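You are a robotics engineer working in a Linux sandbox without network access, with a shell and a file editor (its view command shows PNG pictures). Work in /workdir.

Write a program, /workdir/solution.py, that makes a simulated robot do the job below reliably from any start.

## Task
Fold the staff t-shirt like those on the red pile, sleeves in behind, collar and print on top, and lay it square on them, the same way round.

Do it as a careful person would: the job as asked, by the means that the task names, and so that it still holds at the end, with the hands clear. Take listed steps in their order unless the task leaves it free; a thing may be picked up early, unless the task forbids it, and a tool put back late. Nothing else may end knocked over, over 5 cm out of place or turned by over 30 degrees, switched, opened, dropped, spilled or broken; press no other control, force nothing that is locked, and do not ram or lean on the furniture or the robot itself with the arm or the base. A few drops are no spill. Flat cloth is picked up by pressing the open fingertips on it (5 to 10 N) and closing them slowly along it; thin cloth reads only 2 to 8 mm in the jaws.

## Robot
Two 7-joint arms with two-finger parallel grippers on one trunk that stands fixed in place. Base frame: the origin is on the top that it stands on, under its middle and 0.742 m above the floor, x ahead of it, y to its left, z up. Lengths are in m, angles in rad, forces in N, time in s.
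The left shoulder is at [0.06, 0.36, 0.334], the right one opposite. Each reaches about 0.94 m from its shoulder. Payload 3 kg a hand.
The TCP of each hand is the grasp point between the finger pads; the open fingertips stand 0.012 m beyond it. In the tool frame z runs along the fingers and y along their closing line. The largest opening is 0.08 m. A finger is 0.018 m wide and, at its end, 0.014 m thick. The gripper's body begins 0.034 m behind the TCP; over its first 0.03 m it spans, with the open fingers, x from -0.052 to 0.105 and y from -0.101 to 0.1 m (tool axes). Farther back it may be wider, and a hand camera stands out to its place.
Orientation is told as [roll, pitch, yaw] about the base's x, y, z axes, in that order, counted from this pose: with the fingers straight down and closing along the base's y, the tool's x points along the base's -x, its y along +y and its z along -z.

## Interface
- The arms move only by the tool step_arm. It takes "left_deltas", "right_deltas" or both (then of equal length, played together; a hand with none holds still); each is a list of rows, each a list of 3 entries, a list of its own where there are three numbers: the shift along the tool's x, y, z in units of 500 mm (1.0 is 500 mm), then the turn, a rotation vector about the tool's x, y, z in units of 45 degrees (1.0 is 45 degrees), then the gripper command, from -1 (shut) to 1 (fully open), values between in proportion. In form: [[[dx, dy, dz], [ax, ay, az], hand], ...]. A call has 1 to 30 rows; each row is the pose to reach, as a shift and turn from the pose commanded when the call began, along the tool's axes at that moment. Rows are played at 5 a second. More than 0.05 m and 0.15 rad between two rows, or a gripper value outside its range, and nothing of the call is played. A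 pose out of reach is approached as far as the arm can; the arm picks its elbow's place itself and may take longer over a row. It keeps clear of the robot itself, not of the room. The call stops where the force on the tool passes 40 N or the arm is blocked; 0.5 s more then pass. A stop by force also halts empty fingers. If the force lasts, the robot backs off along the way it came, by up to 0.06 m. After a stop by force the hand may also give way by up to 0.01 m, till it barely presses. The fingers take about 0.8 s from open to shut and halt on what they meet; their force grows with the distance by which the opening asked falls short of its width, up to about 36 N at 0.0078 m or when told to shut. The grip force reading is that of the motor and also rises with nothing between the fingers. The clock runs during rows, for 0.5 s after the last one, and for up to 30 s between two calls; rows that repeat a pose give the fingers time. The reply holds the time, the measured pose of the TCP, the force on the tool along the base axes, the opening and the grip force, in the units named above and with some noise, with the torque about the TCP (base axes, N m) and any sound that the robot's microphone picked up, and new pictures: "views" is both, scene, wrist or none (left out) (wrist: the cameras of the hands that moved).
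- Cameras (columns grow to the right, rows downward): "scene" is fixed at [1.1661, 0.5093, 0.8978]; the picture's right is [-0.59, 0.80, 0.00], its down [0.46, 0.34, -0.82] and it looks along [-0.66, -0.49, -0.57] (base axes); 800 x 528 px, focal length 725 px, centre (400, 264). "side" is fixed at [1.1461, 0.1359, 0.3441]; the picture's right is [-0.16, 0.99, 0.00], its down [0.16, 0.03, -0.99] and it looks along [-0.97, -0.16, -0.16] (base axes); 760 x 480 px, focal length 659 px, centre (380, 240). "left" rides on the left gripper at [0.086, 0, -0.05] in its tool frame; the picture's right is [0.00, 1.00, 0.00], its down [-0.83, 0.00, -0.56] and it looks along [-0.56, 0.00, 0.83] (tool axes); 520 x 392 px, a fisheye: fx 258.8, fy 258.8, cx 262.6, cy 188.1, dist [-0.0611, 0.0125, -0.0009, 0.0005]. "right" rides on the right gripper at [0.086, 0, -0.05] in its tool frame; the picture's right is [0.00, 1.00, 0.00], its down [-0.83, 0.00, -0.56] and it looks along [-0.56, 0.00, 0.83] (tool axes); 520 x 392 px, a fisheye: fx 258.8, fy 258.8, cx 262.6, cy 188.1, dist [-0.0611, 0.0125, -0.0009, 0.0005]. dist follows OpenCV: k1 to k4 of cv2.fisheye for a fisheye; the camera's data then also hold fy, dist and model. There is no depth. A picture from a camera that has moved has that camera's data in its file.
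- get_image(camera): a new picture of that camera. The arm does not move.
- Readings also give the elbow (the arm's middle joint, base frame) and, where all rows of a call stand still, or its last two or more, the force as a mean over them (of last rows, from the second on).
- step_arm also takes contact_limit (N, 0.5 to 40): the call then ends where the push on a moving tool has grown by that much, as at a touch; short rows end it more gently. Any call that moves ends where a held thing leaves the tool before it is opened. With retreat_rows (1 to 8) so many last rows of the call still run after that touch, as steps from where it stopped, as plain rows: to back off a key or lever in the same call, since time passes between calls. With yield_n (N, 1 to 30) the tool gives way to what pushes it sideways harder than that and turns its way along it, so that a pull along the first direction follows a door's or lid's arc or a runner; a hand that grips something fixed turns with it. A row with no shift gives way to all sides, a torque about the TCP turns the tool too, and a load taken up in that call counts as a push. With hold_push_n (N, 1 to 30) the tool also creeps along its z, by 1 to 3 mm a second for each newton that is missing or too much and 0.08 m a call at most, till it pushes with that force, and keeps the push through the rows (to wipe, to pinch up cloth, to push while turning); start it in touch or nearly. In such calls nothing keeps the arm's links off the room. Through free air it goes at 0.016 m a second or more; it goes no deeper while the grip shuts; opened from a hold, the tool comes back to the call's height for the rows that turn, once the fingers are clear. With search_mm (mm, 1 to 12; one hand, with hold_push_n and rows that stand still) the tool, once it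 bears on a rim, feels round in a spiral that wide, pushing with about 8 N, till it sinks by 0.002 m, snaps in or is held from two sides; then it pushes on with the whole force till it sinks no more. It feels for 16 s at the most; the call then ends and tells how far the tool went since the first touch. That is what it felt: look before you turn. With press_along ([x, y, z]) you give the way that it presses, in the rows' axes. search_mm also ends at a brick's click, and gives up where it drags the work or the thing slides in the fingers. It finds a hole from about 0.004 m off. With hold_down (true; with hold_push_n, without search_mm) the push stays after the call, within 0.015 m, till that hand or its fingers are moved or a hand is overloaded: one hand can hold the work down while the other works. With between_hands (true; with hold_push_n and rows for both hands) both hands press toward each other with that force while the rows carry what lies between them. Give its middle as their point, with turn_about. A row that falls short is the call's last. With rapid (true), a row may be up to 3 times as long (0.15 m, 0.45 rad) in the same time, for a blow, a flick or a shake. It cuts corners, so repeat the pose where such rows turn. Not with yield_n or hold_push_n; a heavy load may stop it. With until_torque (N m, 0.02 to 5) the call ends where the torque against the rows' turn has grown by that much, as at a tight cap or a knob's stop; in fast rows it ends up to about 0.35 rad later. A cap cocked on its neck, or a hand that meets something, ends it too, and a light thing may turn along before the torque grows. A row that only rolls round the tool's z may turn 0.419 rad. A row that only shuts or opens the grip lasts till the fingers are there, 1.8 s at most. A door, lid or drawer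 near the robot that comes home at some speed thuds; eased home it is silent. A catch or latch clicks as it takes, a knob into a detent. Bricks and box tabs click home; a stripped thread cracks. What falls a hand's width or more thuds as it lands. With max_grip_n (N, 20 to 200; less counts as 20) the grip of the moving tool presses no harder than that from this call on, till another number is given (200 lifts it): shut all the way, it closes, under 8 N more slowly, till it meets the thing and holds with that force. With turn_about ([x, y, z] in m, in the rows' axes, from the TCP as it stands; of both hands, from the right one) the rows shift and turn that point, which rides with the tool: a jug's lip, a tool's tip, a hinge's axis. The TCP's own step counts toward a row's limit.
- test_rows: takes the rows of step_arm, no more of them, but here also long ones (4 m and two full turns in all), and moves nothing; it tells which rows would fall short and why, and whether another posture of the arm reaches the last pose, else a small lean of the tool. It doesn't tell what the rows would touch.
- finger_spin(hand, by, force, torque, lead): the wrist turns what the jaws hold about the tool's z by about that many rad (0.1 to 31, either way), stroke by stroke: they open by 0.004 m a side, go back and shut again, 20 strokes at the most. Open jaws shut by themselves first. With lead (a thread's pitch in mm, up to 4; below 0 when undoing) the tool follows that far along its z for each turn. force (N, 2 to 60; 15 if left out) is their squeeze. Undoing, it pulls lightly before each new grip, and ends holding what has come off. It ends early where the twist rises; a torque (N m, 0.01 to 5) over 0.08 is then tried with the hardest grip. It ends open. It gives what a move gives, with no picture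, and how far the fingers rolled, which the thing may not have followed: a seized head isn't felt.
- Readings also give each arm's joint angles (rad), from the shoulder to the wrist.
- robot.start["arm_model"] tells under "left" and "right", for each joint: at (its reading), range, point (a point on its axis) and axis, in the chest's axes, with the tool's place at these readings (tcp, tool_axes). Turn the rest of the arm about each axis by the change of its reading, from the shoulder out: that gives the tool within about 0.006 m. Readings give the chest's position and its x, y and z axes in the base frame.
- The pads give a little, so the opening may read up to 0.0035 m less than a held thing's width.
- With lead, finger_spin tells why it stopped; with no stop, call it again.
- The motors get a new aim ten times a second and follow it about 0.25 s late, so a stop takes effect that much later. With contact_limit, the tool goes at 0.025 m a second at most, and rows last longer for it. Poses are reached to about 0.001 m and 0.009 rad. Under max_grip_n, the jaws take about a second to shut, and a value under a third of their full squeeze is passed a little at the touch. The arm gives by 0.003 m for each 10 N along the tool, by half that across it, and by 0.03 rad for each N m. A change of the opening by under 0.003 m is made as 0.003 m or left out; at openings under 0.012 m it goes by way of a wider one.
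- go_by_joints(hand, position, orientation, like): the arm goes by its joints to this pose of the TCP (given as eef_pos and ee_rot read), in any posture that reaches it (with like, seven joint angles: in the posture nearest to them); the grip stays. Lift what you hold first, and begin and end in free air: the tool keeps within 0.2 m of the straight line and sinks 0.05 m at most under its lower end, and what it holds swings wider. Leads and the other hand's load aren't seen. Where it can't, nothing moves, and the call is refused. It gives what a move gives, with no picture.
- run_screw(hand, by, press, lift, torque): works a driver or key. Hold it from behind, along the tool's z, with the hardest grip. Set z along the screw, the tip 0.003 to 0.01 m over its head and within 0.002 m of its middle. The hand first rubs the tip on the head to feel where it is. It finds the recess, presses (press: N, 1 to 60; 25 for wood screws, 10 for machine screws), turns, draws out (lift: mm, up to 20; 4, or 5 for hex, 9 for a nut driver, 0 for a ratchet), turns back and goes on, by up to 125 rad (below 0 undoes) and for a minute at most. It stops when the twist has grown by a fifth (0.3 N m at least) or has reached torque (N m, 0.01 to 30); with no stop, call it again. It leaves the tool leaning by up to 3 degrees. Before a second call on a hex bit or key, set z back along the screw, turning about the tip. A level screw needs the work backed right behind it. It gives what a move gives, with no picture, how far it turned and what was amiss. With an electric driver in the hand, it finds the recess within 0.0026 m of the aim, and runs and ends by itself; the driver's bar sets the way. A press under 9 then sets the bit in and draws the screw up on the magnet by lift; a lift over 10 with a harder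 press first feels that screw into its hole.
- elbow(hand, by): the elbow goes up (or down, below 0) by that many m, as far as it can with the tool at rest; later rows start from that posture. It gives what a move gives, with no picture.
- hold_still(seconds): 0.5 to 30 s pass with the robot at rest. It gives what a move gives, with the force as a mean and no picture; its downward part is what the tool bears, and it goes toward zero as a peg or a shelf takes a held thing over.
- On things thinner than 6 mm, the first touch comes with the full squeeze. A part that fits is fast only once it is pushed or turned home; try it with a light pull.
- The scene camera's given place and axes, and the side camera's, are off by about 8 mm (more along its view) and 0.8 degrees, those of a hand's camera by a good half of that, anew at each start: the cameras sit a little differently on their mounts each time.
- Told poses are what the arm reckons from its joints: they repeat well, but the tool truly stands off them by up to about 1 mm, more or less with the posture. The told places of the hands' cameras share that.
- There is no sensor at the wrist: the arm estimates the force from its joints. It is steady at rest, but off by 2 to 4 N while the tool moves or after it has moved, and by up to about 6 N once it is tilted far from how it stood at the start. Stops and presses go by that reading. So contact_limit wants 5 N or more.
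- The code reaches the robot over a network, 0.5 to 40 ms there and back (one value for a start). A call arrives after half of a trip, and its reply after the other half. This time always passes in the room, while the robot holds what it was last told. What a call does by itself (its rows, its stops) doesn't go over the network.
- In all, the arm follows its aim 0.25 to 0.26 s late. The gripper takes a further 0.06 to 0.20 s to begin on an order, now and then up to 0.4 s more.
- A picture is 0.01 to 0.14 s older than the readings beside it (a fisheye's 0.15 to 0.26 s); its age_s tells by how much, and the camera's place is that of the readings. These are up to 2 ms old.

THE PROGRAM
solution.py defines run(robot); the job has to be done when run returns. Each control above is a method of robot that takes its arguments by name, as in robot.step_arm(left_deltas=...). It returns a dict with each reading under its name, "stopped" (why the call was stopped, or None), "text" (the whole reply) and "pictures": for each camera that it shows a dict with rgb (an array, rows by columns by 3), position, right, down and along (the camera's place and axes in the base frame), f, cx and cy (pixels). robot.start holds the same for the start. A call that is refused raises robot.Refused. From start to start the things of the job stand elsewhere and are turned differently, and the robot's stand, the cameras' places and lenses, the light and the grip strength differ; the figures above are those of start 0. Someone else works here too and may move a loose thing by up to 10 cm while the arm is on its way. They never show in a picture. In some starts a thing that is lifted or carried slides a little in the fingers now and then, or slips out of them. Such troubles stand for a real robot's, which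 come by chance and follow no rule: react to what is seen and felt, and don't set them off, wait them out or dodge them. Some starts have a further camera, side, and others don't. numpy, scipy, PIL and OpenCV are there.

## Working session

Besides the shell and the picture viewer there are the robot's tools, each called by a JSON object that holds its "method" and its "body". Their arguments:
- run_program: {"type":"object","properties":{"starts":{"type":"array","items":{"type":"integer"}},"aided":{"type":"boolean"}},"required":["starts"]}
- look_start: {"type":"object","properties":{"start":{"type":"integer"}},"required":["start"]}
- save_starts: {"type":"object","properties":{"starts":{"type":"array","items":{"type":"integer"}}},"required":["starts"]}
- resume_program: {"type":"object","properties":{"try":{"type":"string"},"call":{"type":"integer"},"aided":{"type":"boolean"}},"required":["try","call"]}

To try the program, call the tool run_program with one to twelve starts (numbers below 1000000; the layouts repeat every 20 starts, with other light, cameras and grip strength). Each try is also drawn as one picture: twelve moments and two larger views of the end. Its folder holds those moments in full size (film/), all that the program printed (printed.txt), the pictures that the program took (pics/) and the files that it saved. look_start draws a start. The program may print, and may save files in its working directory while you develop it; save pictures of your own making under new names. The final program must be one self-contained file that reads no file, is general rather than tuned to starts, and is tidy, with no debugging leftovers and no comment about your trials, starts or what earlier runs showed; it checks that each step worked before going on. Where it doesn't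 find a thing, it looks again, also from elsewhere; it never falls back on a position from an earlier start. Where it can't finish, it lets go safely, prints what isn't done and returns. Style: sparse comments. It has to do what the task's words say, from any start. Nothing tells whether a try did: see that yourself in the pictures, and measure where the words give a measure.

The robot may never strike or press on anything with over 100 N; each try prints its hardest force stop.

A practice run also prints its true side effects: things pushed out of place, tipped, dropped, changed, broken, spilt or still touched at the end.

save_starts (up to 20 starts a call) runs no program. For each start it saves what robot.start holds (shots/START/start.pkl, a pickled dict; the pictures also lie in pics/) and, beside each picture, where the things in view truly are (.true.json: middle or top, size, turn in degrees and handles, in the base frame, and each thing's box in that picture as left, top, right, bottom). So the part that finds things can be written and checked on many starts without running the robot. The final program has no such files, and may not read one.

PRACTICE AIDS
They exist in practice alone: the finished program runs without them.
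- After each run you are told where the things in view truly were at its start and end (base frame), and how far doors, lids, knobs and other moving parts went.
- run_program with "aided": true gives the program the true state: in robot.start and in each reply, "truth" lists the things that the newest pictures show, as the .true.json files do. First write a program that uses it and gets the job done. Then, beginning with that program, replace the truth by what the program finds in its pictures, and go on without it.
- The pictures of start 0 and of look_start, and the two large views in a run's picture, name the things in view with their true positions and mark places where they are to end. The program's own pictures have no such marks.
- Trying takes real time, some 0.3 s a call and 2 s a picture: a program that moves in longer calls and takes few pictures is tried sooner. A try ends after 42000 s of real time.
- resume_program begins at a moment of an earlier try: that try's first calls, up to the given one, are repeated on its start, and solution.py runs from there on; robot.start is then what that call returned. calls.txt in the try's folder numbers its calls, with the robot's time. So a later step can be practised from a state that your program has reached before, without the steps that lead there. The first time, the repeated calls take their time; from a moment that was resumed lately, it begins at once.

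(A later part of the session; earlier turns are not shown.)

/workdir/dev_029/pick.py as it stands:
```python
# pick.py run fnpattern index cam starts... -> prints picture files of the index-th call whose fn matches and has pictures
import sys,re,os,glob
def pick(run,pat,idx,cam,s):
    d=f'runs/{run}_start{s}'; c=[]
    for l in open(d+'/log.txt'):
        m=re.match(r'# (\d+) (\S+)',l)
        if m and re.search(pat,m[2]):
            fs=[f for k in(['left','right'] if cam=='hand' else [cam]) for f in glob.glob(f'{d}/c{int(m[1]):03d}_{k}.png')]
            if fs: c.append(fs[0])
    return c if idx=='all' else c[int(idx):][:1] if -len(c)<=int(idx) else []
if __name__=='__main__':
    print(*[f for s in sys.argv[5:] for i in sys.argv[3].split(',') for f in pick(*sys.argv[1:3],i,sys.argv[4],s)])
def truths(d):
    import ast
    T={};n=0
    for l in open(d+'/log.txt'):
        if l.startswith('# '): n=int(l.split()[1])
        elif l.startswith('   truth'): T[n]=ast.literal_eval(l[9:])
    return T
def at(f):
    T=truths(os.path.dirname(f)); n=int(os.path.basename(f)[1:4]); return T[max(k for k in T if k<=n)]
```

```bash
cd /workdir && cat dev/motion.py dev/plan.py
```

```text
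import re
from contextlib import suppress

import cv2
import numpy as np
from scipy import ndimage
from scipy.optimize import least_squares
from scipy.spatial.transform import Rotation

HANDS = ("left", "right")
OTHER = {"left": "right", "right": "left"}
SIDE = {"left": 1.0, "right": -1.0}
SHOULDER = {h: np.array([0.06, 0.36 * SIDE[h], 0.334]) for h in HANDS}
UP = np.array([0.0, 0.0, 1.0])
LEVEL = np.array([1.0, 1.0, 0.0])
DOWNWARD = np.diag([-1.0, 1.0, -1.0])
CAMERA_AT = np.array([0.086, 0.0, -0.05])
CAMERA_AXES = np.array([[0, 1, 0], [-0.8268, 0, -0.5625], [-0.5625, 0, 0.8268]]).T
FAST = dict(rapid=True, step=0.07, swing=0.24)


class Setback(Exception):
    pass


def unit(v):
    v = np.asarray(v, float)
    return v / (np.linalg.norm(v, axis=-1, keepdims=True) + 1e-12)


def length(v):
    return np.linalg.norm(v, axis=-1)


def heading(v):
    return np.arctan2(v[1], v[0])


def toward(angle):
    return np.stack([np.cos(angle), np.sin(angle), np.zeros_like(angle, float)], -1)


def wrap(angle, period=2 * np.pi):
    return (angle + period / 2) % period - period / 2


def excess(x):
    return np.maximum(x, 0)


def spin(rotvec):
    return Rotation.from_rotvec(rotvec).as_matrix()


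def down(yaw):
    return spin(yaw * UP) @ DOWNWARD


def bearing(hand, p):
    return heading(p - SHOULDER[hand])


def wound(hand, p, yaw):
    """How far the wrist is turned from the middle of its range."""
    return wrap(yaw - bearing(hand, p) + 0.785 * SIDE[hand])


def easy_yaw(hand, p, yaw):
    return bearing(hand, p) - 0.785 * SIDE[hand] + wound(hand, p, yaw)


def yaw_and_tilt(turn):
    tilt = unit(np.cross(-UP, turn[:, 2])) * np.arccos(min(1, -turn[2, 2]))
    return heading(spin(-tilt) @ turn[:, 1]) - np.pi / 2, tilt


def camera_pose(place, target, right):
    along = unit(np.subtract(target, place))
    right = unit(right - along * np.dot(right, along))
    axes = np.stack([right, np.cross(along, right), along], 1)
    turn = Rotation.from_matrix(axes @ CAMERA_AXES.T).as_matrix()
    return place - turn @ CAMERA_AT, turn


class Arms:
    """Plays steps of the form {hand: (position, orientation, opening)}; None keeps a value."""

    def __init__(self, robot):
        self.robot = robot
        self.reading = robot.start
        self.aim = {h: (*self.measured(h), 0.08 if self.width(h) > 0.02 else 0.0) for h in HANDS}

    def measured(self, hand):
        turn = Rotation.from_euler("xyz", self.reading[hand + "_ee_rot"]).as_matrix()
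        return np.array(self.reading[hand + "_eef_pos"]), turn @ DOWNWARD

    def place(self, hand):
        return self.aim[hand][0]

    def width(self, hand):
        return self.reading[hand + "_gripper_width"]

    def track(self, steps, step, swing):
        now = {h: self.aim[h] for h in HANDS if any(h in s for s in steps)}
        track = {h: [] for h in now}
        for s in steps:
            goal, turns, count = {}, {}, s.get("rows", 1)
            for h, old in now.items():
                new = (*s.get(h, ()), None, None, None)
                goal[h] = tuple(o if n is None else n for o, n in zip(old, new))
                turns[h] = Rotation.from_matrix(old[1].T @ goal[h][1]).as_rotvec()
                need = max(length(goal[h][0] - old[0]) / s.get("step", step), length(turns[h]) / swing)
                count = max(count, int(np.ceil(need - 0.01)))
            for h, (p, turn, opening) in now.items():
                track[h] += [(p + f * (goal[h][0] - p), turn @ spin(f * turns[h]), goal[h][2])
                             for f in np.arange(1, count + 1) / count]
            now = goal
        return track

    def rows(self, track):
        rows = {}
        for h, poses in track.items():
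            p, turn, _ = self.aim[h]
            rows[h + "_deltas"] = [[(turn.T @ (q - p) / 0.5).tolist(),
                                    (Rotation.from_matrix(turn.T @ r).as_rotvec() * 4 / np.pi).tolist(),
                                    opening / 0.04 - 1] for q, r, opening in poses[:30]]
        return rows

    def move(self, *steps, step=0.04, swing=0.13, views=None, **options):
        """True if the hands arrive; rows that fall a little short on the way are passed over."""
        misses = 0
        while steps:
            track = self.track(steps, step, swing)
            steps = [dict(zip(track, poses)) for poses in zip(*track.values())]
            shown = {"views": views} if views and len(steps) <= 30 else {}
            self.reading = self.robot.step_arm(**self.rows(track), **options, **shown)
            short = re.search(r"out of reach\D*(\d+)", self.reading["text"])
            played = min(int(short[1]) if short else 30, len(steps))
            reached, steps = steps[played - 1], steps[played:]
            for h, pose in reached.items():
                moved = short or self.reading["stopped"] or "hold_push_n" in options
                self.aim[h] = (*self.measured(h), pose[2]) if moved else pose
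            misses += bool(short)
            if self.reading["stopped"] or misses > 6:
                return False
            if short and any(length(self.place(h) - p) > (0.08 if steps else 0.03) for h, (p, _, _) in reached.items()):
                return False
            if short and steps and misses == 1:
                self.raise_elbows(HANDS)
        return True

    def raise_elbows(self, hands, slack=0.11):
        for h in hands:
            p, turn, opening = self.aim[h]
            outward = unit(np.cross(UP, p - 0.207 * turn[:, 2] - SHOULDER[h]))
            if opening == 0.08 and abs(self.reading[h + "_joint angles"][2]) > 1.3:
                way = bearing(h, p)
                roll = SIDE[h] * (easy_yaw(h, p, yaw_and_tilt(turn)[0]) - way)
                with suppress(self.robot.Refused):
                    self.reading = self.robot.go_by_joints(
                        hand=h, position=p.tolist(), like=[-SIDE[h] * way, 0, 0, 2, 0, 1.4, roll],
                        orientation=Rotation.from_matrix(turn @ DOWNWARD).as_euler("xyz").tolist())
            elif abs((self.reading[h + "_elbow"] - SHOULDER[h]) @ outward) > slack:
                with suppress(self.robot.Refused):
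                    self.reading = self.robot.elbow(hand=h, by=0.2)


VAR={}  #dev
CREASE = 0.138
SHOULDER_GRIP = 0.195
SHOULDER_DROP = 0.06


def awkward(hand, p, mast=0.21):
    """How hard it is for a hand to work above a point: too near or far, or by the mast or the other arm."""
    p, own = p * LEVEL, SHOULDER[hand] * LEVEL
    reach, across = length(p - own), length(p - SHOULDER[OTHER[hand]] * LEVEL)
    past = own + unit(p - own) * np.clip(-unit(p - own) @ own, 0, reach)[..., None]
    return (0.5 * excess(0.30 - reach) + 3 * excess(0.23 - reach) + 3 * excess(reach - 0.74)
            + 3 * excess(mast - length(p)) + 3 * excess(0.14 - length(past))
            + 0.3 * excess(0.31 - across) + 3 * excess(0.25 - across))


def kept_clear(hand, p):
    for centre, room in ((0, 0.2), (SHOULDER[hand], 0.26), (SHOULDER[OTHER[hand]], 0.31)):
        away = (p - centre) * LEVEL
        p = p + unit(away) * excess(room - length(away))
    return p


def blocked(p):
    return excess(0.075 - length(p * LEVEL)) + sum(excess(0.11 - length((p - s) * LEVEL)) for s in SHOULDER.values())


def overhang(brink, p):
    over = np.maximum(brink.local(p)[0], -0.1 - brink.local(p)[1])
    return excess(over + 0.015) + 0.03 * excess(over + 0.1) + blocked(p)


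def overlap(pile, p):
    return excess(0.02 - pile_gap(pile, p)) + 0.03 * excess(0.08 - pile_gap(pile, p))


def best_site(cost, degrees, height):
    x, y, angle = (m.ravel() for m in np.meshgrid(np.arange(0.08, 0.62, 0.01), np.arange(-0.28, 0.385, 0.01),
                                                  np.radians(np.arange(*degrees, 5.0))))
    sites = Frame(np.stack([x, y, np.full_like(x, height)], -1), angle)
    costs = cost(sites)
    return Frame(sites.origin[costs.argmin()], angle[costs.argmin()])


def halving_site(pile, brink):
    """Where the neck of the halved shirt is to lie; its right side may rest on the pile."""
    def cost(site):
        total = awkward("right", site(0.06, CREASE)) + awkward("left", site(0.31, CREASE))
        total += sum(awkward(h, site(along, SIDE[h] * SHOULDER_GRIP)) for h in HANDS for along in (0.055, 0.35))
        total += sum(overhang(brink, site(0, across)) + 0.5 * overlap(pile, site(0, across)) for across in (0, 0.08))
        for across, on_table, off_pile in ((-0.23, 0.3, 0.1), (-0.12, 1, 0.2), (0.04, 2, 1), (0.14, 3, 3), (0.23, 1, 1)):
            for p in (site(along, across) for along in (0.04, 0.19, 0.345)):
                total += on_table * overhang(brink, p) + off_pile * overlap(pile, p)
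        return total

    return best_site(cost, (-10, 71), pile.origin[2])


def spreading_site(pile, brink):
    """Where the neck is to land, and the way of the sweep."""
    def cost(site):
        total = awkward("left", site(0.11, 0.17)) + awkward("right", site(-0.015, -0.2)) + awkward("right", site(0.3, -0.33))
        total += 2 * excess(0.095 - pile_gap(pile, site(-0.033, -0.2))) + 0.5 * overhang(brink, site(0.44, -0.42))
        total += sum(0.5 * awkward("left", site(*p), mast=0.165) for p in ((-0.11, 0.2), (-0.03, 0.215), (0.17, 0.25)))
        total += sum(blocked(site(-0.14, across)) for across in np.linspace(-0.4, 0.1, 11))
        for p in ((-0.03, -0.23), (-0.05, -0.06), (0, 0.09), (0.155, 0.195)):
            total += 3 * overhang(brink, site(*p)) + 2 * overlap(pile, site(*p))
        for p in ((0.17, 0.27), (0.21, 0.1), (0.25, -0.05), (0.28, -0.2)):
            total += 0.4 * overhang(brink, site(*p))
        return total + 0.1 * overlap(pile, site(0.06, -0.3))

    return best_site(cost, (-15, 21), pile.origin[2])


LIMB_RADII = np.array([0.04, 0.04, 0.04, 0.03, 0.06, 0.065, 0.055, 0.085, 0.07, 0.07, 0.08, 0.07])
PALM = np.array([(x, s * y, z) for s in (1, -1) for x, y, z in (
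    (-0.052, 0.02, -0.042), (0.105, 0.02, -0.034), (0.025, 0.1, -0.034), (-0.025, 0.1, -0.034), (-0.025, 0.06, -0.034))])
TILTS = 0.1 * np.array([(x, y, 0) for x in range(-16, 17) for y in range(-16, 17) if np.hypot(x, y) <= 16])
SWAY = 0.25 * length(TILTS[:, None] - TILTS) ** 2


def limbs(hand, p, turn):
    """Spheres along an arm with its elbow up, and the distance from its shoulder to its wrist."""
    x, y, z = np.moveaxis(turn, -1, 0)
    shoulder = SHOULDER[hand]
    back = shoulder - (p - 0.207 * z)
    wrist = p - 0.207 * z + 0.088 * unit(back - z * np.sum(back * z, -1, keepdims=True))
    span, way = length(wrist - shoulder), unit(wrist - shoulder)
    cos = np.clip((span ** 2 - 0.0475) / (0.654 * span), -1, 1)[..., None]
    elbow = shoulder + 0.327 * (cos * way + np.sqrt(1 - cos ** 2) * unit(UP - way * way[..., 2:]))
    spheres = [p - 0.065 * z + s * y for s in (-0.07, 0, 0.07)] + [p - 0.06 * z + 0.086 * x]
    spheres += [p - s * z for s in (0.14, 0.207, 0.25)] + [wrist + s * (elbow - wrist) for s in (0, 0.33, 0.66, 1)]
    return np.stack(spheres + [(elbow + shoulder) / 2], -2), span


def strain(hand, p, turns, pile, other=None):
    spheres, span = limbs(hand, p, turns)
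    cost = 0.4 * excess(0.3 - span) + excess(0.25 - span) + 3 * excess(0.22 - span) + excess(span - 0.68) + 3 * excess(span - 0.71)
    cost += excess(LIMB_RADII + 0.05 - length(spheres * LEVEL)).max(-1)
    for h, shoulder in SHOULDER.items():
        gap = spheres - shoulder
        gap[..., 2] = excess(gap[..., 2])
        cost += excess(LIMB_RADII + 0.11 - length(gap))[..., :7 if h == hand else None].max(-1)
    cost += excess(LIMB_RADII + 0.165 - length(spheres - SHOULDER[OTHER[hand]] * [1, 0.86, 1])).max(-1)
    palm = p + np.swapaxes(turns @ PALM.T, -1, -2)
    floor = pile.origin[2] + np.interp(pile_gap(pile, palm), [0.02, 0.04], [PILE_HEIGHT, 0]) if pile else 0
    cost += 5 * excess(floor + 0.018 - palm[..., 2]).max(-1)
    if other is not None:
        gaps = length(spheres[..., None, :] - limbs(OTHER[hand], *other[:2])[0])
        gap = (gaps - LIMB_RADII[:, None] - LIMB_RADII).min((-1, -2))
        cost += 0.5 * excess(0.085 - gap) + 2 * excess(0.065 - gap)
    return cost


def best_pair(options, pile, standing):
    """From {hand: (position, orientations, their costs)}, the orientations that suit both arms."""
    chosen, poses = {}, {h: None if h in options else standing[h] for h in HANDS}
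    for hand in list(options) * len(options):
        p, turns, cost = options[hand]
        chosen[hand] = np.argmin(cost + strain(hand, p, turns, pile, poses[OTHER[hand]]))
        poses[hand] = (p, turns[chosen[hand]])
    return chosen


def leaning_path(hand, path, others, pile):
    """Poses along a path of (position, yaw, tilt), leant smoothly so that the arm is strained least."""
    total, layers = 0.25 * length(TILTS) ** 2, []
    for (p, yaw, tilt), other, weight in zip(path, others, [1] * (len(path) - 1) + [3]):
        moves = total + SWAY
        turns = spin(TILTS + tilt) @ down(yaw)
        cost = 0.04 * length(TILTS) ** 2 + excess(length(TILTS + tilt) - 1.7) + strain(hand, p, turns, pile, other)
        total = (moves.min(1) if layers else total) + weight * cost
        layers.append((p, turns, moves.argmin(1)))
    poses, i = [], total.argmin()
    for p, turns, before in layers[::-1]:
        poses, i = [(p, turns[i])] + poses, before[i]
    return poses
```

```bash
cd /workdir && cat dev/sight.py dev/spy.py && cat dev/t_bulge.py && cat dev/sum.sh && cat dev/fin.py
```

```text
CELL = 0.0025
CORNER = np.array([-0.2, -0.8, 0.0])
GRID = CORNER + CELL * np.stack(np.meshgrid(np.arange(500), np.arange(700), [0], indexing="ij"), -1)[:, :, 0]
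PILE_HEIGHT = 0.04
PILE_SIZE = np.array([0.345, 0.27])
PILE_PRINT = 0.085
PRINT = 0.24
HORN = np.array([-0.016, 0.0775])


class Frame:
    """A place on the table with a direction: `a` runs from collar to fold, `l` to its left."""

    def __init__(self, origin, angle):
        self.origin, self.angle = np.asarray(origin, float), angle
        self.a, self.l = toward(angle), toward(angle + np.pi / 2)

    def __call__(self, along=0.0, across=0.0, up=0.0):
        along, across, up = (np.asarray(v, float)[..., None] for v in (along, across, up))
        return self.origin + along * self.a + across * self.l + up * UP

    def local(self, p):
        return np.sum((p - self.origin) * self.a, -1), np.sum((p - self.origin) * self.l, -1)


def pile_gap(pile, p):
    along, across = pile.local(p)
    return np.maximum(abs(along) - PILE_SIZE[0] / 2, abs(across) - PILE_SIZE[1] / 2)


class View:
    """A hand camera's picture as layers that can be read at points of the room (NaN where unseen)."""

    def __init__(self, picture, trim=(0, 0, 0)):
        self.camera = picture
        self.axes = np.stack([picture[axis] for axis in ("right", "down", "along")], 1)
        self.position = picture["position"] + self.axes @ trim
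        rgb = cv2.GaussianBlur(picture["rgb"].astype(np.float32), (0, 0), 0.6)
        plain = (rgb.min(2) > 40) & (rgb.max(2) < 240) & (rgb.min(2) > 0.65 * rgb.max(2))
        if plain.sum() > 500:
            rgb /= np.median(rgb[plain] / rgb[plain][:, 1:2], 0)
        r, g, b = np.moveaxis(rgb, 2, 0)
        row, col = np.indices(r.shape)
        across = abs(col - picture["cx"])
        hidden = (row > 335) | ((row > 250) & (across > 60)) | (np.hypot(across, row - picture["cy"]) > 250)
        blind = np.where(hidden, np.nan, 0)
        self.ink = excess((g - b) / (r + 30) - 0.06) * np.clip(g / 70 - 1, 0, 1) + blind
        self.cloth = np.minimum(excess((r - g) / (r + 20) - 0.17) / 0.25 + self.ink / 0.1, 1)
        self.grey = np.log(g + 10) + blind

    def read(self, layer, points):
        c = self.camera
        x, y, z = np.moveaxis((points - self.position) @ self.axes, -1, 0)
        r = np.hypot(x, y) + 1e-9
        t = np.arctan2(r, z)
        scale = t * np.polyval([*c["dist"][::-1], 1], t * t) / r
        where = [c["fy"] * scale * y + c["cy"], c["f"] * scale * x + c["cx"]]
        return ndimage.map_coordinates(getattr(self, layer), where, order=1, cval=np.nan)


def common(views, layer, points, unseen=0):
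    return np.nan_to_num(np.fmin.reduce([v.read(layer, points) for v in views]), nan=unseen)


def clearest(views, layer, points):
    """Each point as seen by the nearest camera that has it in view."""
    values = np.array([v.read(layer, points) for v in views])
    distance = np.array([length(points - v.position) for v in views]) + 9 * np.isnan(values)
    return np.nan_to_num(np.take_along_axis(values, distance.argmin(0)[None], 0)[0])


def blur(field, size):
    return cv2.GaussianBlur(field.astype(np.float32), (0, 0), size / CELL)


def lookup(field, points):
    cells = np.moveaxis((points - CORNER)[..., :2] / CELL, -1, 0)
    return ndimage.map_coordinates(field, cells, order=1, mode="nearest")


def largest(mask):
    labels, count = ndimage.label(mask)
    return labels == np.argmax(np.bincount(labels.ravel())[1:]) + 1 if count else mask


def outline(mask):
    contours, _ = cv2.findContours(mask.astype(np.uint8), cv2.RETR_EXTERNAL, cv2.CHAIN_APPROX_NONE)
    cells = max(contours, key=len)[:, 0]
    return GRID[cells[:, 1], cells[:, 0]]


def run_out(cloth, starts, way, reach):
    """How far the cloth goes on from each start along a direction (NaN if it does not end within reach)."""
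    steps = np.arange(0, reach, 0.001)
    bare = lookup(cloth, np.atleast_2d(starts)[:, None] + steps[:, None] * way) < 0.5
    return np.where(bare.any(1) & ~bare[:, 0], steps[bare.argmax(1)], np.nan)


def sides(cloth, frame, reach=0.21):
    """Distances from a folded shirt's axes to its left, right, fold and collar edges."""
    along, across = np.linspace(-0.12, 0.14, 14), np.linspace(-0.11, 0.11, 12)
    return (along, across, *(run_out(cloth, frame(along), s * frame.l, reach - 0.04) for s in (1, -1)),
            *(run_out(cloth, frame(0, across), s * frame.a, reach) for s in (1, -1)))


def plan_view(views, height):
    return [clearest(views, layer, GRID + height * UP) for layer in ("cloth", "ink")]


def find_print(cloth, ink, near=None):
    within = near is None or length((GRID - near) * LEVEL) < 0.17
    yellow = blur(ink, 0.012) * (blur(cloth * (ink < 0.04), 0.04) > 0.15) * within
    emblem = largest(yellow > max(0.04, 0.55 * yellow.max()))
    return GRID[emblem].mean(0) if emblem.sum() * CELL ** 2 > 0.004 else None


def find_pile(views, table, near=None, fit=0.2):
    """The pile's frame from its print and outline, if that share of the outline fits."""
    cloth, ink = plan_view(views, table + PILE_HEIGHT)
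    middle = find_print(cloth, ink, near)
    if middle is None:
        return None
    middle[2] = table
    angles = np.radians(np.arange(0, 360, 3.0))
    guesses = Frame((middle - 0.075 * toward(angles))[:, None], angles[:, None])
    along, across = (m.ravel() for m in np.meshgrid(np.linspace(-0.21, 0.21, 43), np.linspace(-0.17, 0.17, 35)))
    weight = np.where((abs(along) < PILE_SIZE[0] / 2) & (abs(across) < PILE_SIZE[1] / 2), 2.0, -1.0)
    best = np.argmax(lookup(cloth, guesses(along, across)) @ weight)
    pile = Frame(guesses.origin[best, 0], angles[best])
    for _ in range(2):
        along, across, left, right, fold, collar = sides(cloth, pile)

        def misfit(q):
            return np.concatenate([left - q[1] - q[2] * along - PILE_SIZE[1] / 2,
                                   right + q[1] + q[2] * along - PILE_SIZE[1] / 2,
                                   fold - q[0] + q[2] * across - PILE_SIZE[0] / 2,
                                   collar + q[0] - q[2] * across - PILE_SIZE[0] / 2])

        q = least_squares(lambda q: np.nan_to_num(misfit(q)), np.zeros(3), loss="soft_l1", f_scale=0.004).x
        pile = Frame(pile(q[0], q[1]), pile.angle + q[2])
    log('fit',np.mean(abs(misfit(q)) < 0.015))  #dev
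    return pile if np.mean(abs(misfit(q)) < 0.015) > fit else None


def find_brink(views, pile):
    """The table's front edge: a line at table height that several views show in the same place."""
    angles = pile.angle + np.radians(np.arange(-40, 40, 0.5))
    offsets, run = np.arange(0.15, 0.5, 0.003), np.arange(-0.2, 0.76, 0.008)
    scores = []
    for angle in angles:
        points = Frame(pile.origin, angle)(offsets[:, None], run)
        contrast = []
        for v in views:
            grey = np.where((v.read("cloth", points) > 0.1) | (points[..., 0] < 0.17), np.nan, v.read("grey", points))
            jump = abs((grey[3:] - grey[:-3]).reshape(len(offsets) - 3, -1, 6).mean(2))
            contrast.append(np.minimum(np.nan_to_num(jump), 0.25).mean(1))
        scores.append(contrast)
    scores = np.array(scores)
    agreed = np.sort(ndimage.maximum_filter(scores, (3, 1, 5)), 1)[:, :-1].mean(1) + 0.2 * scores.mean(1)
    i, j = np.unravel_index(agreed.argmax(), agreed.shape)
    rest=agreed.copy(); rest[max(0,i-16):i+16,max(0,j-12):j+12]=0; log('brink',agreed.max(),rest.max())  #dev
    return Frame(pile.origin + (offsets[j] + 0.0045) * toward(angles[i]), angles[i])


def loose_cloth(views, pile, height=0.005):
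    cloth = common(views, "cloth", GRID + (pile.origin[2] + height) * UP)
    mask = largest(blur((cloth > 0.5) & (pile_gap(pile, GRID) > 0.02), 0.004) > 0.5)
    return ndimage.binary_fill_holes(mask) if mask.sum() * CELL ** 2 > 0.015 else None


def tips(mask):
    """Points where the cloth's outline sticks out, each with its outward direction, the sharpest first."""
    rim = outline(mask)
    around = lookup(blur(mask, 0.05), rim) + 0.3 * lookup(blur(mask, 0.02), rim)
    found = []
    for i in np.argsort(around):
        if all(length(rim[i] - p) > 0.08 for p, _ in found):
            near = GRID[mask][length(GRID[mask] - rim[i]) < 0.07]
            found.append((rim[i], unit(rim[i] - near.mean(0))))
    return found


def rim_and_horns(mask):
    """The outline, anticlockwise in even steps, and the indices of its sharp outward corners."""
    rim = ndimage.gaussian_filter1d(outline(mask), 1.0, axis=0, mode="wrap")
    if np.cross(rim, np.roll(rim, -1, 0))[:, 2].sum() < 0:
        rim = rim[::-1]
    run = np.cumsum(length(rim - np.roll(rim, 1, 0)))
    rim = np.stack([np.interp(np.arange(0, run[-1], CELL), run, c, period=run[-1]) for c in rim.T], 1)
    before, after = unit(rim - np.roll(rim, 7, 0)), unit(np.roll(rim, -7, 0) - rim)
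    bend = np.arctan2(np.cross(before, after)[:, 2], np.sum(before * after, 1))
    return rim, np.flatnonzero((bend > 0.35) & (bend == ndimage.maximum_filter1d(bend, 15, mode="wrap")))


def find_collar(mask, expected):
    """The neck's frame and the shoulders' edges, left then right: two horns on the outline with a hollow between."""
    rim, horns = rim_and_horns(mask)
    best, found = 2.5, None
    for i in horns:
        for j in horns[(abs((horns - i) % len(rim) * CELL - 0.17) < 0.06)]:
            neck = Frame((rim[i] + rim[j]) / 2, heading(rim[i] - rim[j]) - np.pi / 2)
            hollow = neck.local(np.roll(rim, -i, 0)[:(j - i) % len(rim)])[0]
            edges = [rim[(k + way * np.arange(70)) % len(rim)] for k, way in ((i, -1), (j, 1))]
            slopes = [np.arctan2(*neck.local(neck.origin + e[40] - e[0]) * np.array([1, s])) for e, s in zip(edges, (1, -1))]
            misfit = length([(length(rim[i] - rim[j]) - 0.155) / 0.025, np.log(max(hollow.mean(), 1e-4) / 0.013) / 0.55,
                             *((slope - 0.5) / 0.3 for slope in slopes), wrap(neck.angle - expected.angle) / 0.5,
                             length((neck.origin - expected.origin) * LEVEL) / 0.06])
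            if misfit < best:
                best, found = misfit, (Frame(neck(0.016, 0, expected.origin[2]), neck.angle), edges)
    log('collar', best)  #dev
    return found


def find_hem(cloth, site):
    """Where the hem and the left seam of the shirt's lying end are on a site (NaN if unseen)."""
    span = np.linspace(-0.02, 0.02, 5)
    hem = 0.14 - np.median(run_out(cloth, site(0.14, 0.14 + span), -site.a, 0.22))
    seam = 0.12 + np.median(run_out(cloth, site(np.nan_to_num(hem) + 0.05 + span, 0.12), site.l, 0.2))
    return np.array([hem, seam])


def lowest_corner(views, centre):
    """The lowest part of the hanging cloth near a point, from its outlines in several views."""
    span = np.arange(-0.17, 0.17, 0.005)
    points = centre + np.stack(np.meshgrid(span, span, span[12:], indexing="ij"), -1)
    labels, _ = ndimage.label(np.all([v.read("cloth", points) > 0.4 for v in views], 0), np.ones((3, 3, 3)))
    solid = points[(np.bincount(labels.ravel()) > 150)[labels] & (labels > 0)]
    if not len(solid):
        return None
    bottom = solid[np.argsort(solid[:, 2])[3]]
    end = solid[(solid[:, 2] < bottom[2] + 0.03) & (length(solid - bottom) < 0.06)]
    return np.append(end.mean(0)[:2], bottom[2])


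import json as _json, time as _time, traceback as _tb
_LOG=open('log.txt','w')
def log(*a):
    print(*[np.round(x,4).tolist() if isinstance(x,(np.ndarray,float)) else x for x in a],file=_LOG,flush=True)
class Spy:
    def __init__(s,robot): s._r=robot; s.start=robot.start; s.Refused=robot.Refused; s.n=0; s.truth=robot.start.get('truth'); s.shirt=None; s.note(robot.start)
    def note(s,r):
        for t in r.get('truth') or []:
            if t['name']=='staff t-shirt': s.shirt=t; log('   truth',t)
            elif t['centre'][2]>.015 and (t['centre'],t['yaw'])!=s.__dict__.get('pile'): s.pile=(t['centre'],t['yaw']); log('   pile',dict(centre=t['centre'],yaw=t['yaw']))
    def __getattr__(s,name):
        def call(**k):
            t0=_time.time(); s.n+=1
            try: r=getattr(s._r,name)(**k)
            except s.Refused as e: log('#',s.n,name,'REFUSED',e); raise
            for c,v in (r.get('pictures') or {}).items():
                cv2.imwrite(f'c{s.n:03d}_{c}.png',v['rgb'][...,::-1])
                _json.dump({k:(x.tolist() if isinstance(x,np.ndarray) else x) for k,x in v.items() if k!='rgb'},open(f'c{s.n:03d}_{c}.json','w'))
            extra=[l for l in r['text'].split('\n') if not l.startswith(('left_','right_','chest','time_s','left joints allow','right joints allow','stops so far','stopped in'))]
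            fn=[f.name for f in _tb.extract_stack() if f.filename==__file__ and f.name not in('call','move','run','test','fits','go')][-2:]
            if 'left_eef_pos' in r and name!='test_rows':
                log('#',s.n,'/'.join(fn),'t',r['time_s'],*[f"{h[0]}{np.round(r[h+'_eef_pos'],3).tolist()} w{r[h+'_gripper_width']}" for h in HANDS if h+'_deltas' in k or k.get('hand')==h],list(r.get('pictures') or '') or '',r['stopped'] or '',extra or '')
                log('   state',*[(r[h+'_joint angles'],r[h+'_force']) for h in HANDS],'real',round(_time.time()-t0,1))
            else: log('#',s.n,'/'.join(fn),name,extra)
            s.note(r)
            return r
        return call
_run=run
def run(robot):
    try: _run(Spy(robot))
    except Exception: log(_tb.format_exc()); print('EXC')
import sys; sys.path.insert(0,'dev')
from state import *
from pick import truths
def bulge(views,centre):
    span = np.arange(-0.17, 0.17, 0.005)
    points = centre + np.stack(np.meshgrid(span, span, np.arange(-.11,.2,.005), indexing="ij"), -1)
    labels, _ = ndimage.label(np.all([v.read("cloth", points) > 0.4 for v in views], 0), np.ones((3, 3, 3)))
    solid = points[(np.bincount(labels.ravel()) > 150)[labels] & (labels > 0)]
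    bottom = solid[np.argsort(solid[:, 2])[3]]
    end = solid[(solid[:, 2] < bottom[2] + 0.03) & (length(solid - bottom) < 0.06)].mean(0)
    return solid[abs(solid[:,2]-bottom[2]-.135)<.03].mean(0)-end
rows=[]
for run in sys.argv[1:]:
  for s in starts(run):
    try: d,L,trim,pile=state(run,s)
    except Exception: continue
    T=truths(d)
    for k,m in enumerate(re.finditer(r'\nspread ',L)):
        ns=re.findall(r'# (\d+) take_lowest/photograph t \S+ (.)',L[:m.start()])[-3:]
        t=T[int(ns[-1][0])]; c=np.array(t['own_corners'])
        if c[:,2].argmax()!=2 or ns[0][1]!='r': continue
        b=bulge([view(d,n,'right',trim) for n,_ in ns],np.array([.38,0,.3])); dg=lambda v:np.degrees(heading(v))%360
        ok=re.search(r'\ncollar (\S+)',L[m.end():])
        rows.append((run>'028',dg(b),'%s:%s.%d b%.0f/%.0f S%.0f/%.0f [%s]'%(run[1:],s,k,dg(b),100*length(b[:2]),dg(c[3]-c[0]),100*length((c[3]-c[0])[:2]),ok and ok[1][:3])))
for g in (0,1): print(*[r[2] for r in sorted(rows) if r[0]==g],sep='; ',end='\n\n')
for d in $(ls -d runs/$1_start* | sort -V); do echo -n "${d#*start}: "; grep -E '^(slope|span|SETBACK|MISSED|hem|slid|insist|Traceback)|passed its limit|REFUSED|blocked' $d/log.txt | sed -E 's/^# ([0-9]+) (\S+).*(limit at [0-9]+ N|REFUSED|blocked).*/!!\1 \2 \3/; s/^insist the [a-z ]*(\[[^]]*\]|[0-9.]+).*/\1/; s/^(hem \[[^]]*\]).*/\1/; s/SETBACK/\n   SB/; s/0\./\./g' | cut -c1-70 | tr '\n' ';' | sed 's/;   SB/\n   SB/g'; echo; done
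# fin.py run half|end|hem [starts]: rectified views with the true pile box -> v/a.jpg   (env K = which occurrence, default first)
import sys,re,ast,glob,os; sys.path.insert(0,'dev')
from vis import *; from ortho import ortho; from pick import *
run,what=sys.argv[1:3]; ims=[]; K=int(os.environ.get('K',0))
for s in sys.argv[3:] or sorted((d.split('start')[1] for d in glob.glob(f'runs/{run}_start*')),key=int):
  try:
    d=f'runs/{run}_start{s}'; L=open(d+'/log.txt').read()
    def photo(upto,at): 
        n=int(re.findall(r'# (\d+) look/photo',L[:upto])[-1]); return min(glob.glob(f'{d}/c{n:03d}_[lr]*.png'),key=lambda f:np.linalg.norm(load(f)['position'][:2]-np.array(at)[:2])+9*(abs(load(f)['position'][1])>.62))
    where=lambda key:[m.start() for m in re.finditer(key,L)][K]
    if what=='end':
        k=where('insist the shirt is not in the middle|SETBACK 1 the shirt is not in view'); P=eval(re.findall(r'pile (\{.*\})',L[:k])[-1])
        im=ortho(photo(k,P['centre']),P['centre'],np.radians(P['yaw']-90),.05,(.24,.2),box=[(.372,.286)])
    else:
        k=where('\nhorn'); o,a=re.findall(r'\nhalve (\[.*?\]) (\S+)',L[:k])[-1]; o=np.array(eval(o)); a=np.radians(float(a))
        if what=='half': o=np.array(eval(re.findall(r'\nhem \[.*?\] (\[.*?\])',L[:k])[-1]))
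        f=photo(k,o) if what=='half' else pick(run,'halve',-1,'right',s)[0]
        im=ortho(f,o+.17*np.array([np.cos(a),np.sin(a),0]),a,.005,(.24,.32),box=[(.34,.286),(.34,.46)])
    cv2.putText(im,s,(5,25),0,.9,(0,255,0),2); ims.append(im)
  except Exception as e: print(s,repr(e))
cv2.imwrite('v/a.jpg',grid(ims,4 if what=='end' else 3)[...,::-1],[1,90])
```

```bash
cd /workdir && python3 dev/t_bulge.py 029 030 2>&1 | tail -5; sh dev/sum.sh 030 | cut -c1-420
```

```text
30:155.1 b44/3 S330/8 [2.5]; 30:149.1 b58/4 S36/6 [0.7]; 30:140.2 b81/2 S338/8 [2.5]; 30:158.1 b83/3 S336/8 [2.5]; 30:140.3 b91/2 S317/7 [2.5]; 30:140.1 b97/5 S325/8 [2.5]; 30:144.1 b99/3 S310/6 [2.5]; 30:148.1 b131/5 S311/4 [2.5]; 30:158.3 b145/5 S275/5 [2.5]; 30:158.2 b150/4 S26/3 [2.5]; 29:111.0 b156/9 S148/12 [0.9]; 30:148.0 b160/7 S144/13 [0.8]; 30:140.0 b161/7 S158/13 [0.7]; 29:107.0 b166/9 S182/14 [0.9]; 30:157.0 b168/8 S170/13 [0.8]; 30:144.0 b176/8 S185/12 [1.0]; 29:137.0 b178/8 S176/15 [0.8]; 30:158.0 b182/8 S183/13 [0.8]; 29:134.0 b185/7 S176/13 [0.9]; 30:147.0 b207/7 S187/12 [0.8]; 29:133.0 b207/6 S194/12 [0.8]; 29:138.0 b217/7 S215/13 [0.8]; 29:139.0 b221/6 S203/12 [0.9]; 29:136.0 b222/7 S220/9 [0.7]; 29:106.0 b223/6 S218/10 [0.6]; 30:149.0 b225/6 S206/11 [0.6]; 29:110.0 b226/6 S224/12 [0.8]; 30:141.0 b227/6 S219/12 [0.5]; 30:152.0 b228/8 S233/9 [0.7]; 29:123.0 b229/6 S221/13 [0.7]; 29:125.0 b235/7 S222/9 [0.8]; 30:142.0 b239/7 S227/13 [0.9]; 30:145.0 b241/7 S236/13 [0.9]; 30:155.0 b259/8 S248/14 [1.1]; 30:141.1 b292/2 S274/8 [1.6]

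140: span .7012;slope .4074;hem [.059, .208];[.0, .0];[.0085, .0106];.024;
   SB 0 FORCED the halved shirt is not as long as the pile;span .4619;span .7361;
   SB 1 the shirt did not spread out;span .7417;
   SB 2 the shirt did not spread out;span .7523;
   SB 3 the shirt did not spread out;
141: slid [.008, .013, -3.866] [-.003, .06, 12.617];span .7011;slope .4184;hem [.078, .235];[.0, .0];[.0046, .006];.001;[.0058, .0048];[.006, .013, .0135, .0115];
   SB 0 FORCED the shirt sticks out over the pile;MISSED right;span .4268;slid [.002, .003, -.728] [-.006, .076, 16.825];span .7362;slope .323;!!138 fold_shirt/release_sleeve blocked;hem [.072, .226];[.0, .0];[.0047, .0066];.002;[.0023, .0];[.003, .016, .0085, .0095];
142: span .7007;slope .3988;hem [.048, .221];[.0, .0];[.002, .0017];.002;
   SB 0 FORCED the halved shirt is not as long as the pile;MISSED right;span .496;
   SB 1 the hanging corner was missed;span .701;
   SB 2 the shirt did not spread out;
   SB 3 the hanging corner was missed;
144: span .7118;slope .3834;hem [.057, .231];[.0, .0];[.0015, .0026];.005;[.0028, .0084];[.01, .006, .0085, .0135];
   SB 0 FORCED the shirt sticks out over the pile;span .4319;span .7418;
   SB 1 the shirt did not spread out;span .4814;span .7335;
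   SB 2 the shirt did not spread out;span .7139;
   SB 3 the shirt did not spread out;
145: slid [.007, .016, -3.828] [-.005, .062, 12.657];span .7021;slope .456;hem [.058, .213];[.0, .0];[.0081, .003];.009;[.0068, .0069];[.01, .015, .0115, .0165];
   SB 0 FORCED the shirt sticks out over the pile;MISSED right;span .4926;span .7379;
   SB 1 the shirt did not spread out;span .744;
   SB 2 the shirt did not spread out;span .7465;
   SB 3 the shirt did not spread out;slid [.076, .095, -1.404] [.076, .095, -1.404];
147: slid [.003, .004, -1.065] [.001, .024, 5.889];span .7056;slope .4033;hem [.066, .234];[.0, .0];[.0096, .0014];.009;!!53 go_by_joints REFUSED;[.0086, .0026];[.008, .005, .0075, .0105];
   SB 0 FORCED the shirt sticks out over the pile;MISSED right;span .4882;
   SB 1 the hanging corner was missed;
   SB 2 the hanging corner was missed;
   SB 3 the hanging corner was missed;slid [-.005, .001, -.949] [-.005, .001, -.949];
148: span .6922;slope .4226;hem [.071, .251];[.0, .0];[.0082, .0045];.008;[.0108, .004];[.009, .017, .0085, .0255];
   SB 0 FORCED the shirt sticks out over the pile;span .4372;span .747;
   SB 1 the shirt did not spread out;!!142 pinch/touch limit at 46 N;span .611;span .7561;
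   SB 2 the shirt did not spread out;span .7202;
   SB 3 the shirt did not spread out;
149: span .7003;slope .4195;hem [.078, .24];[.0, .0];[.0025, .0008];.002;
   SB 0 FORCED the halved shirt is not as long as the pile;span .4365;span .746;slope .3798;hem [.077, .222];[.0, .0];[.0001, .004];.007;[.0023, .0125];[.007, .015, .0135, .0225];
152: span .7072;slope .4114;hem [.062, .234];[.0, .0];[.0073, .0056];.017;
   SB 0 FORCED the halved shirt is not as long as the pile;MISSED right;span .4963;span .7107;
   SB 1 the shirt did not spread out;
   SB 2 stopped in row 28 (left hand): the held thing left the tool; t;span .6221;span .7689;slope .3125;hem [.065, .2];[.0, .0];[.0013, .0067];.009;[.0082, .0108];[.0, .013, .0045, .0065];
155: span .6999;slope .4468;hem [.051, .243];[.0, .0];[.0044, .0096];.007;[.0136, .0159];[.011, .011, .0065, .0215];
   SB 0 FORCED the shirt sticks out over the pile;MISSED right;span .4321;span .7362;
   SB 1 the shirt did not spread out;!!136 pinch/touch limit at 44 N;MISSED left;MISSED left;
   SB 2 the shirt is not in the fingers;MISSED left;MISSED left;!!152 pinch/press_and_shut limit at 40 N;!!153 press_and_shut/set_jaws limit at 40 N;
   SB 3 the shirt is not in the fingers;
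157: slid [.011, .02, -4.292] [-.017, .095, 22.799];span .7022;slope .4193;hem [.076, .204];[.0, .0];[.0062, .0047];.005;[.0062, .0049];[.006, .008, .0075, .0135];
   SB 0 FORCED the shirt sticks out over the pile;MISSED right;span .5013;span .7462;
   SB 1 the shirt did not spread out;span .7322;
   SB 2 the shirt did not spread out;span .7405;
   SB 3 the shirt did not spread out;slid [.0, .0, .0] [.0, .0, .0];
158: slid [.001, .004, -1.557] [-.0, .022, 4.73];span .693;slope .4371;hem [.062, .223];[.0, .0];[.001, .0095];.004;[.0024, .0006];[.013, .008, .0195, .0095];
   SB 0 FORCED the shirt sticks out over the pile;span .437;span .7367;
   SB 1 the shirt did not spread out;span .7399;
   SB 2 the shirt did not spread out;span .7404;
   SB 3 the shirt did not spread out;slid [.0, .0, .0] [.0, .0, .0];
```

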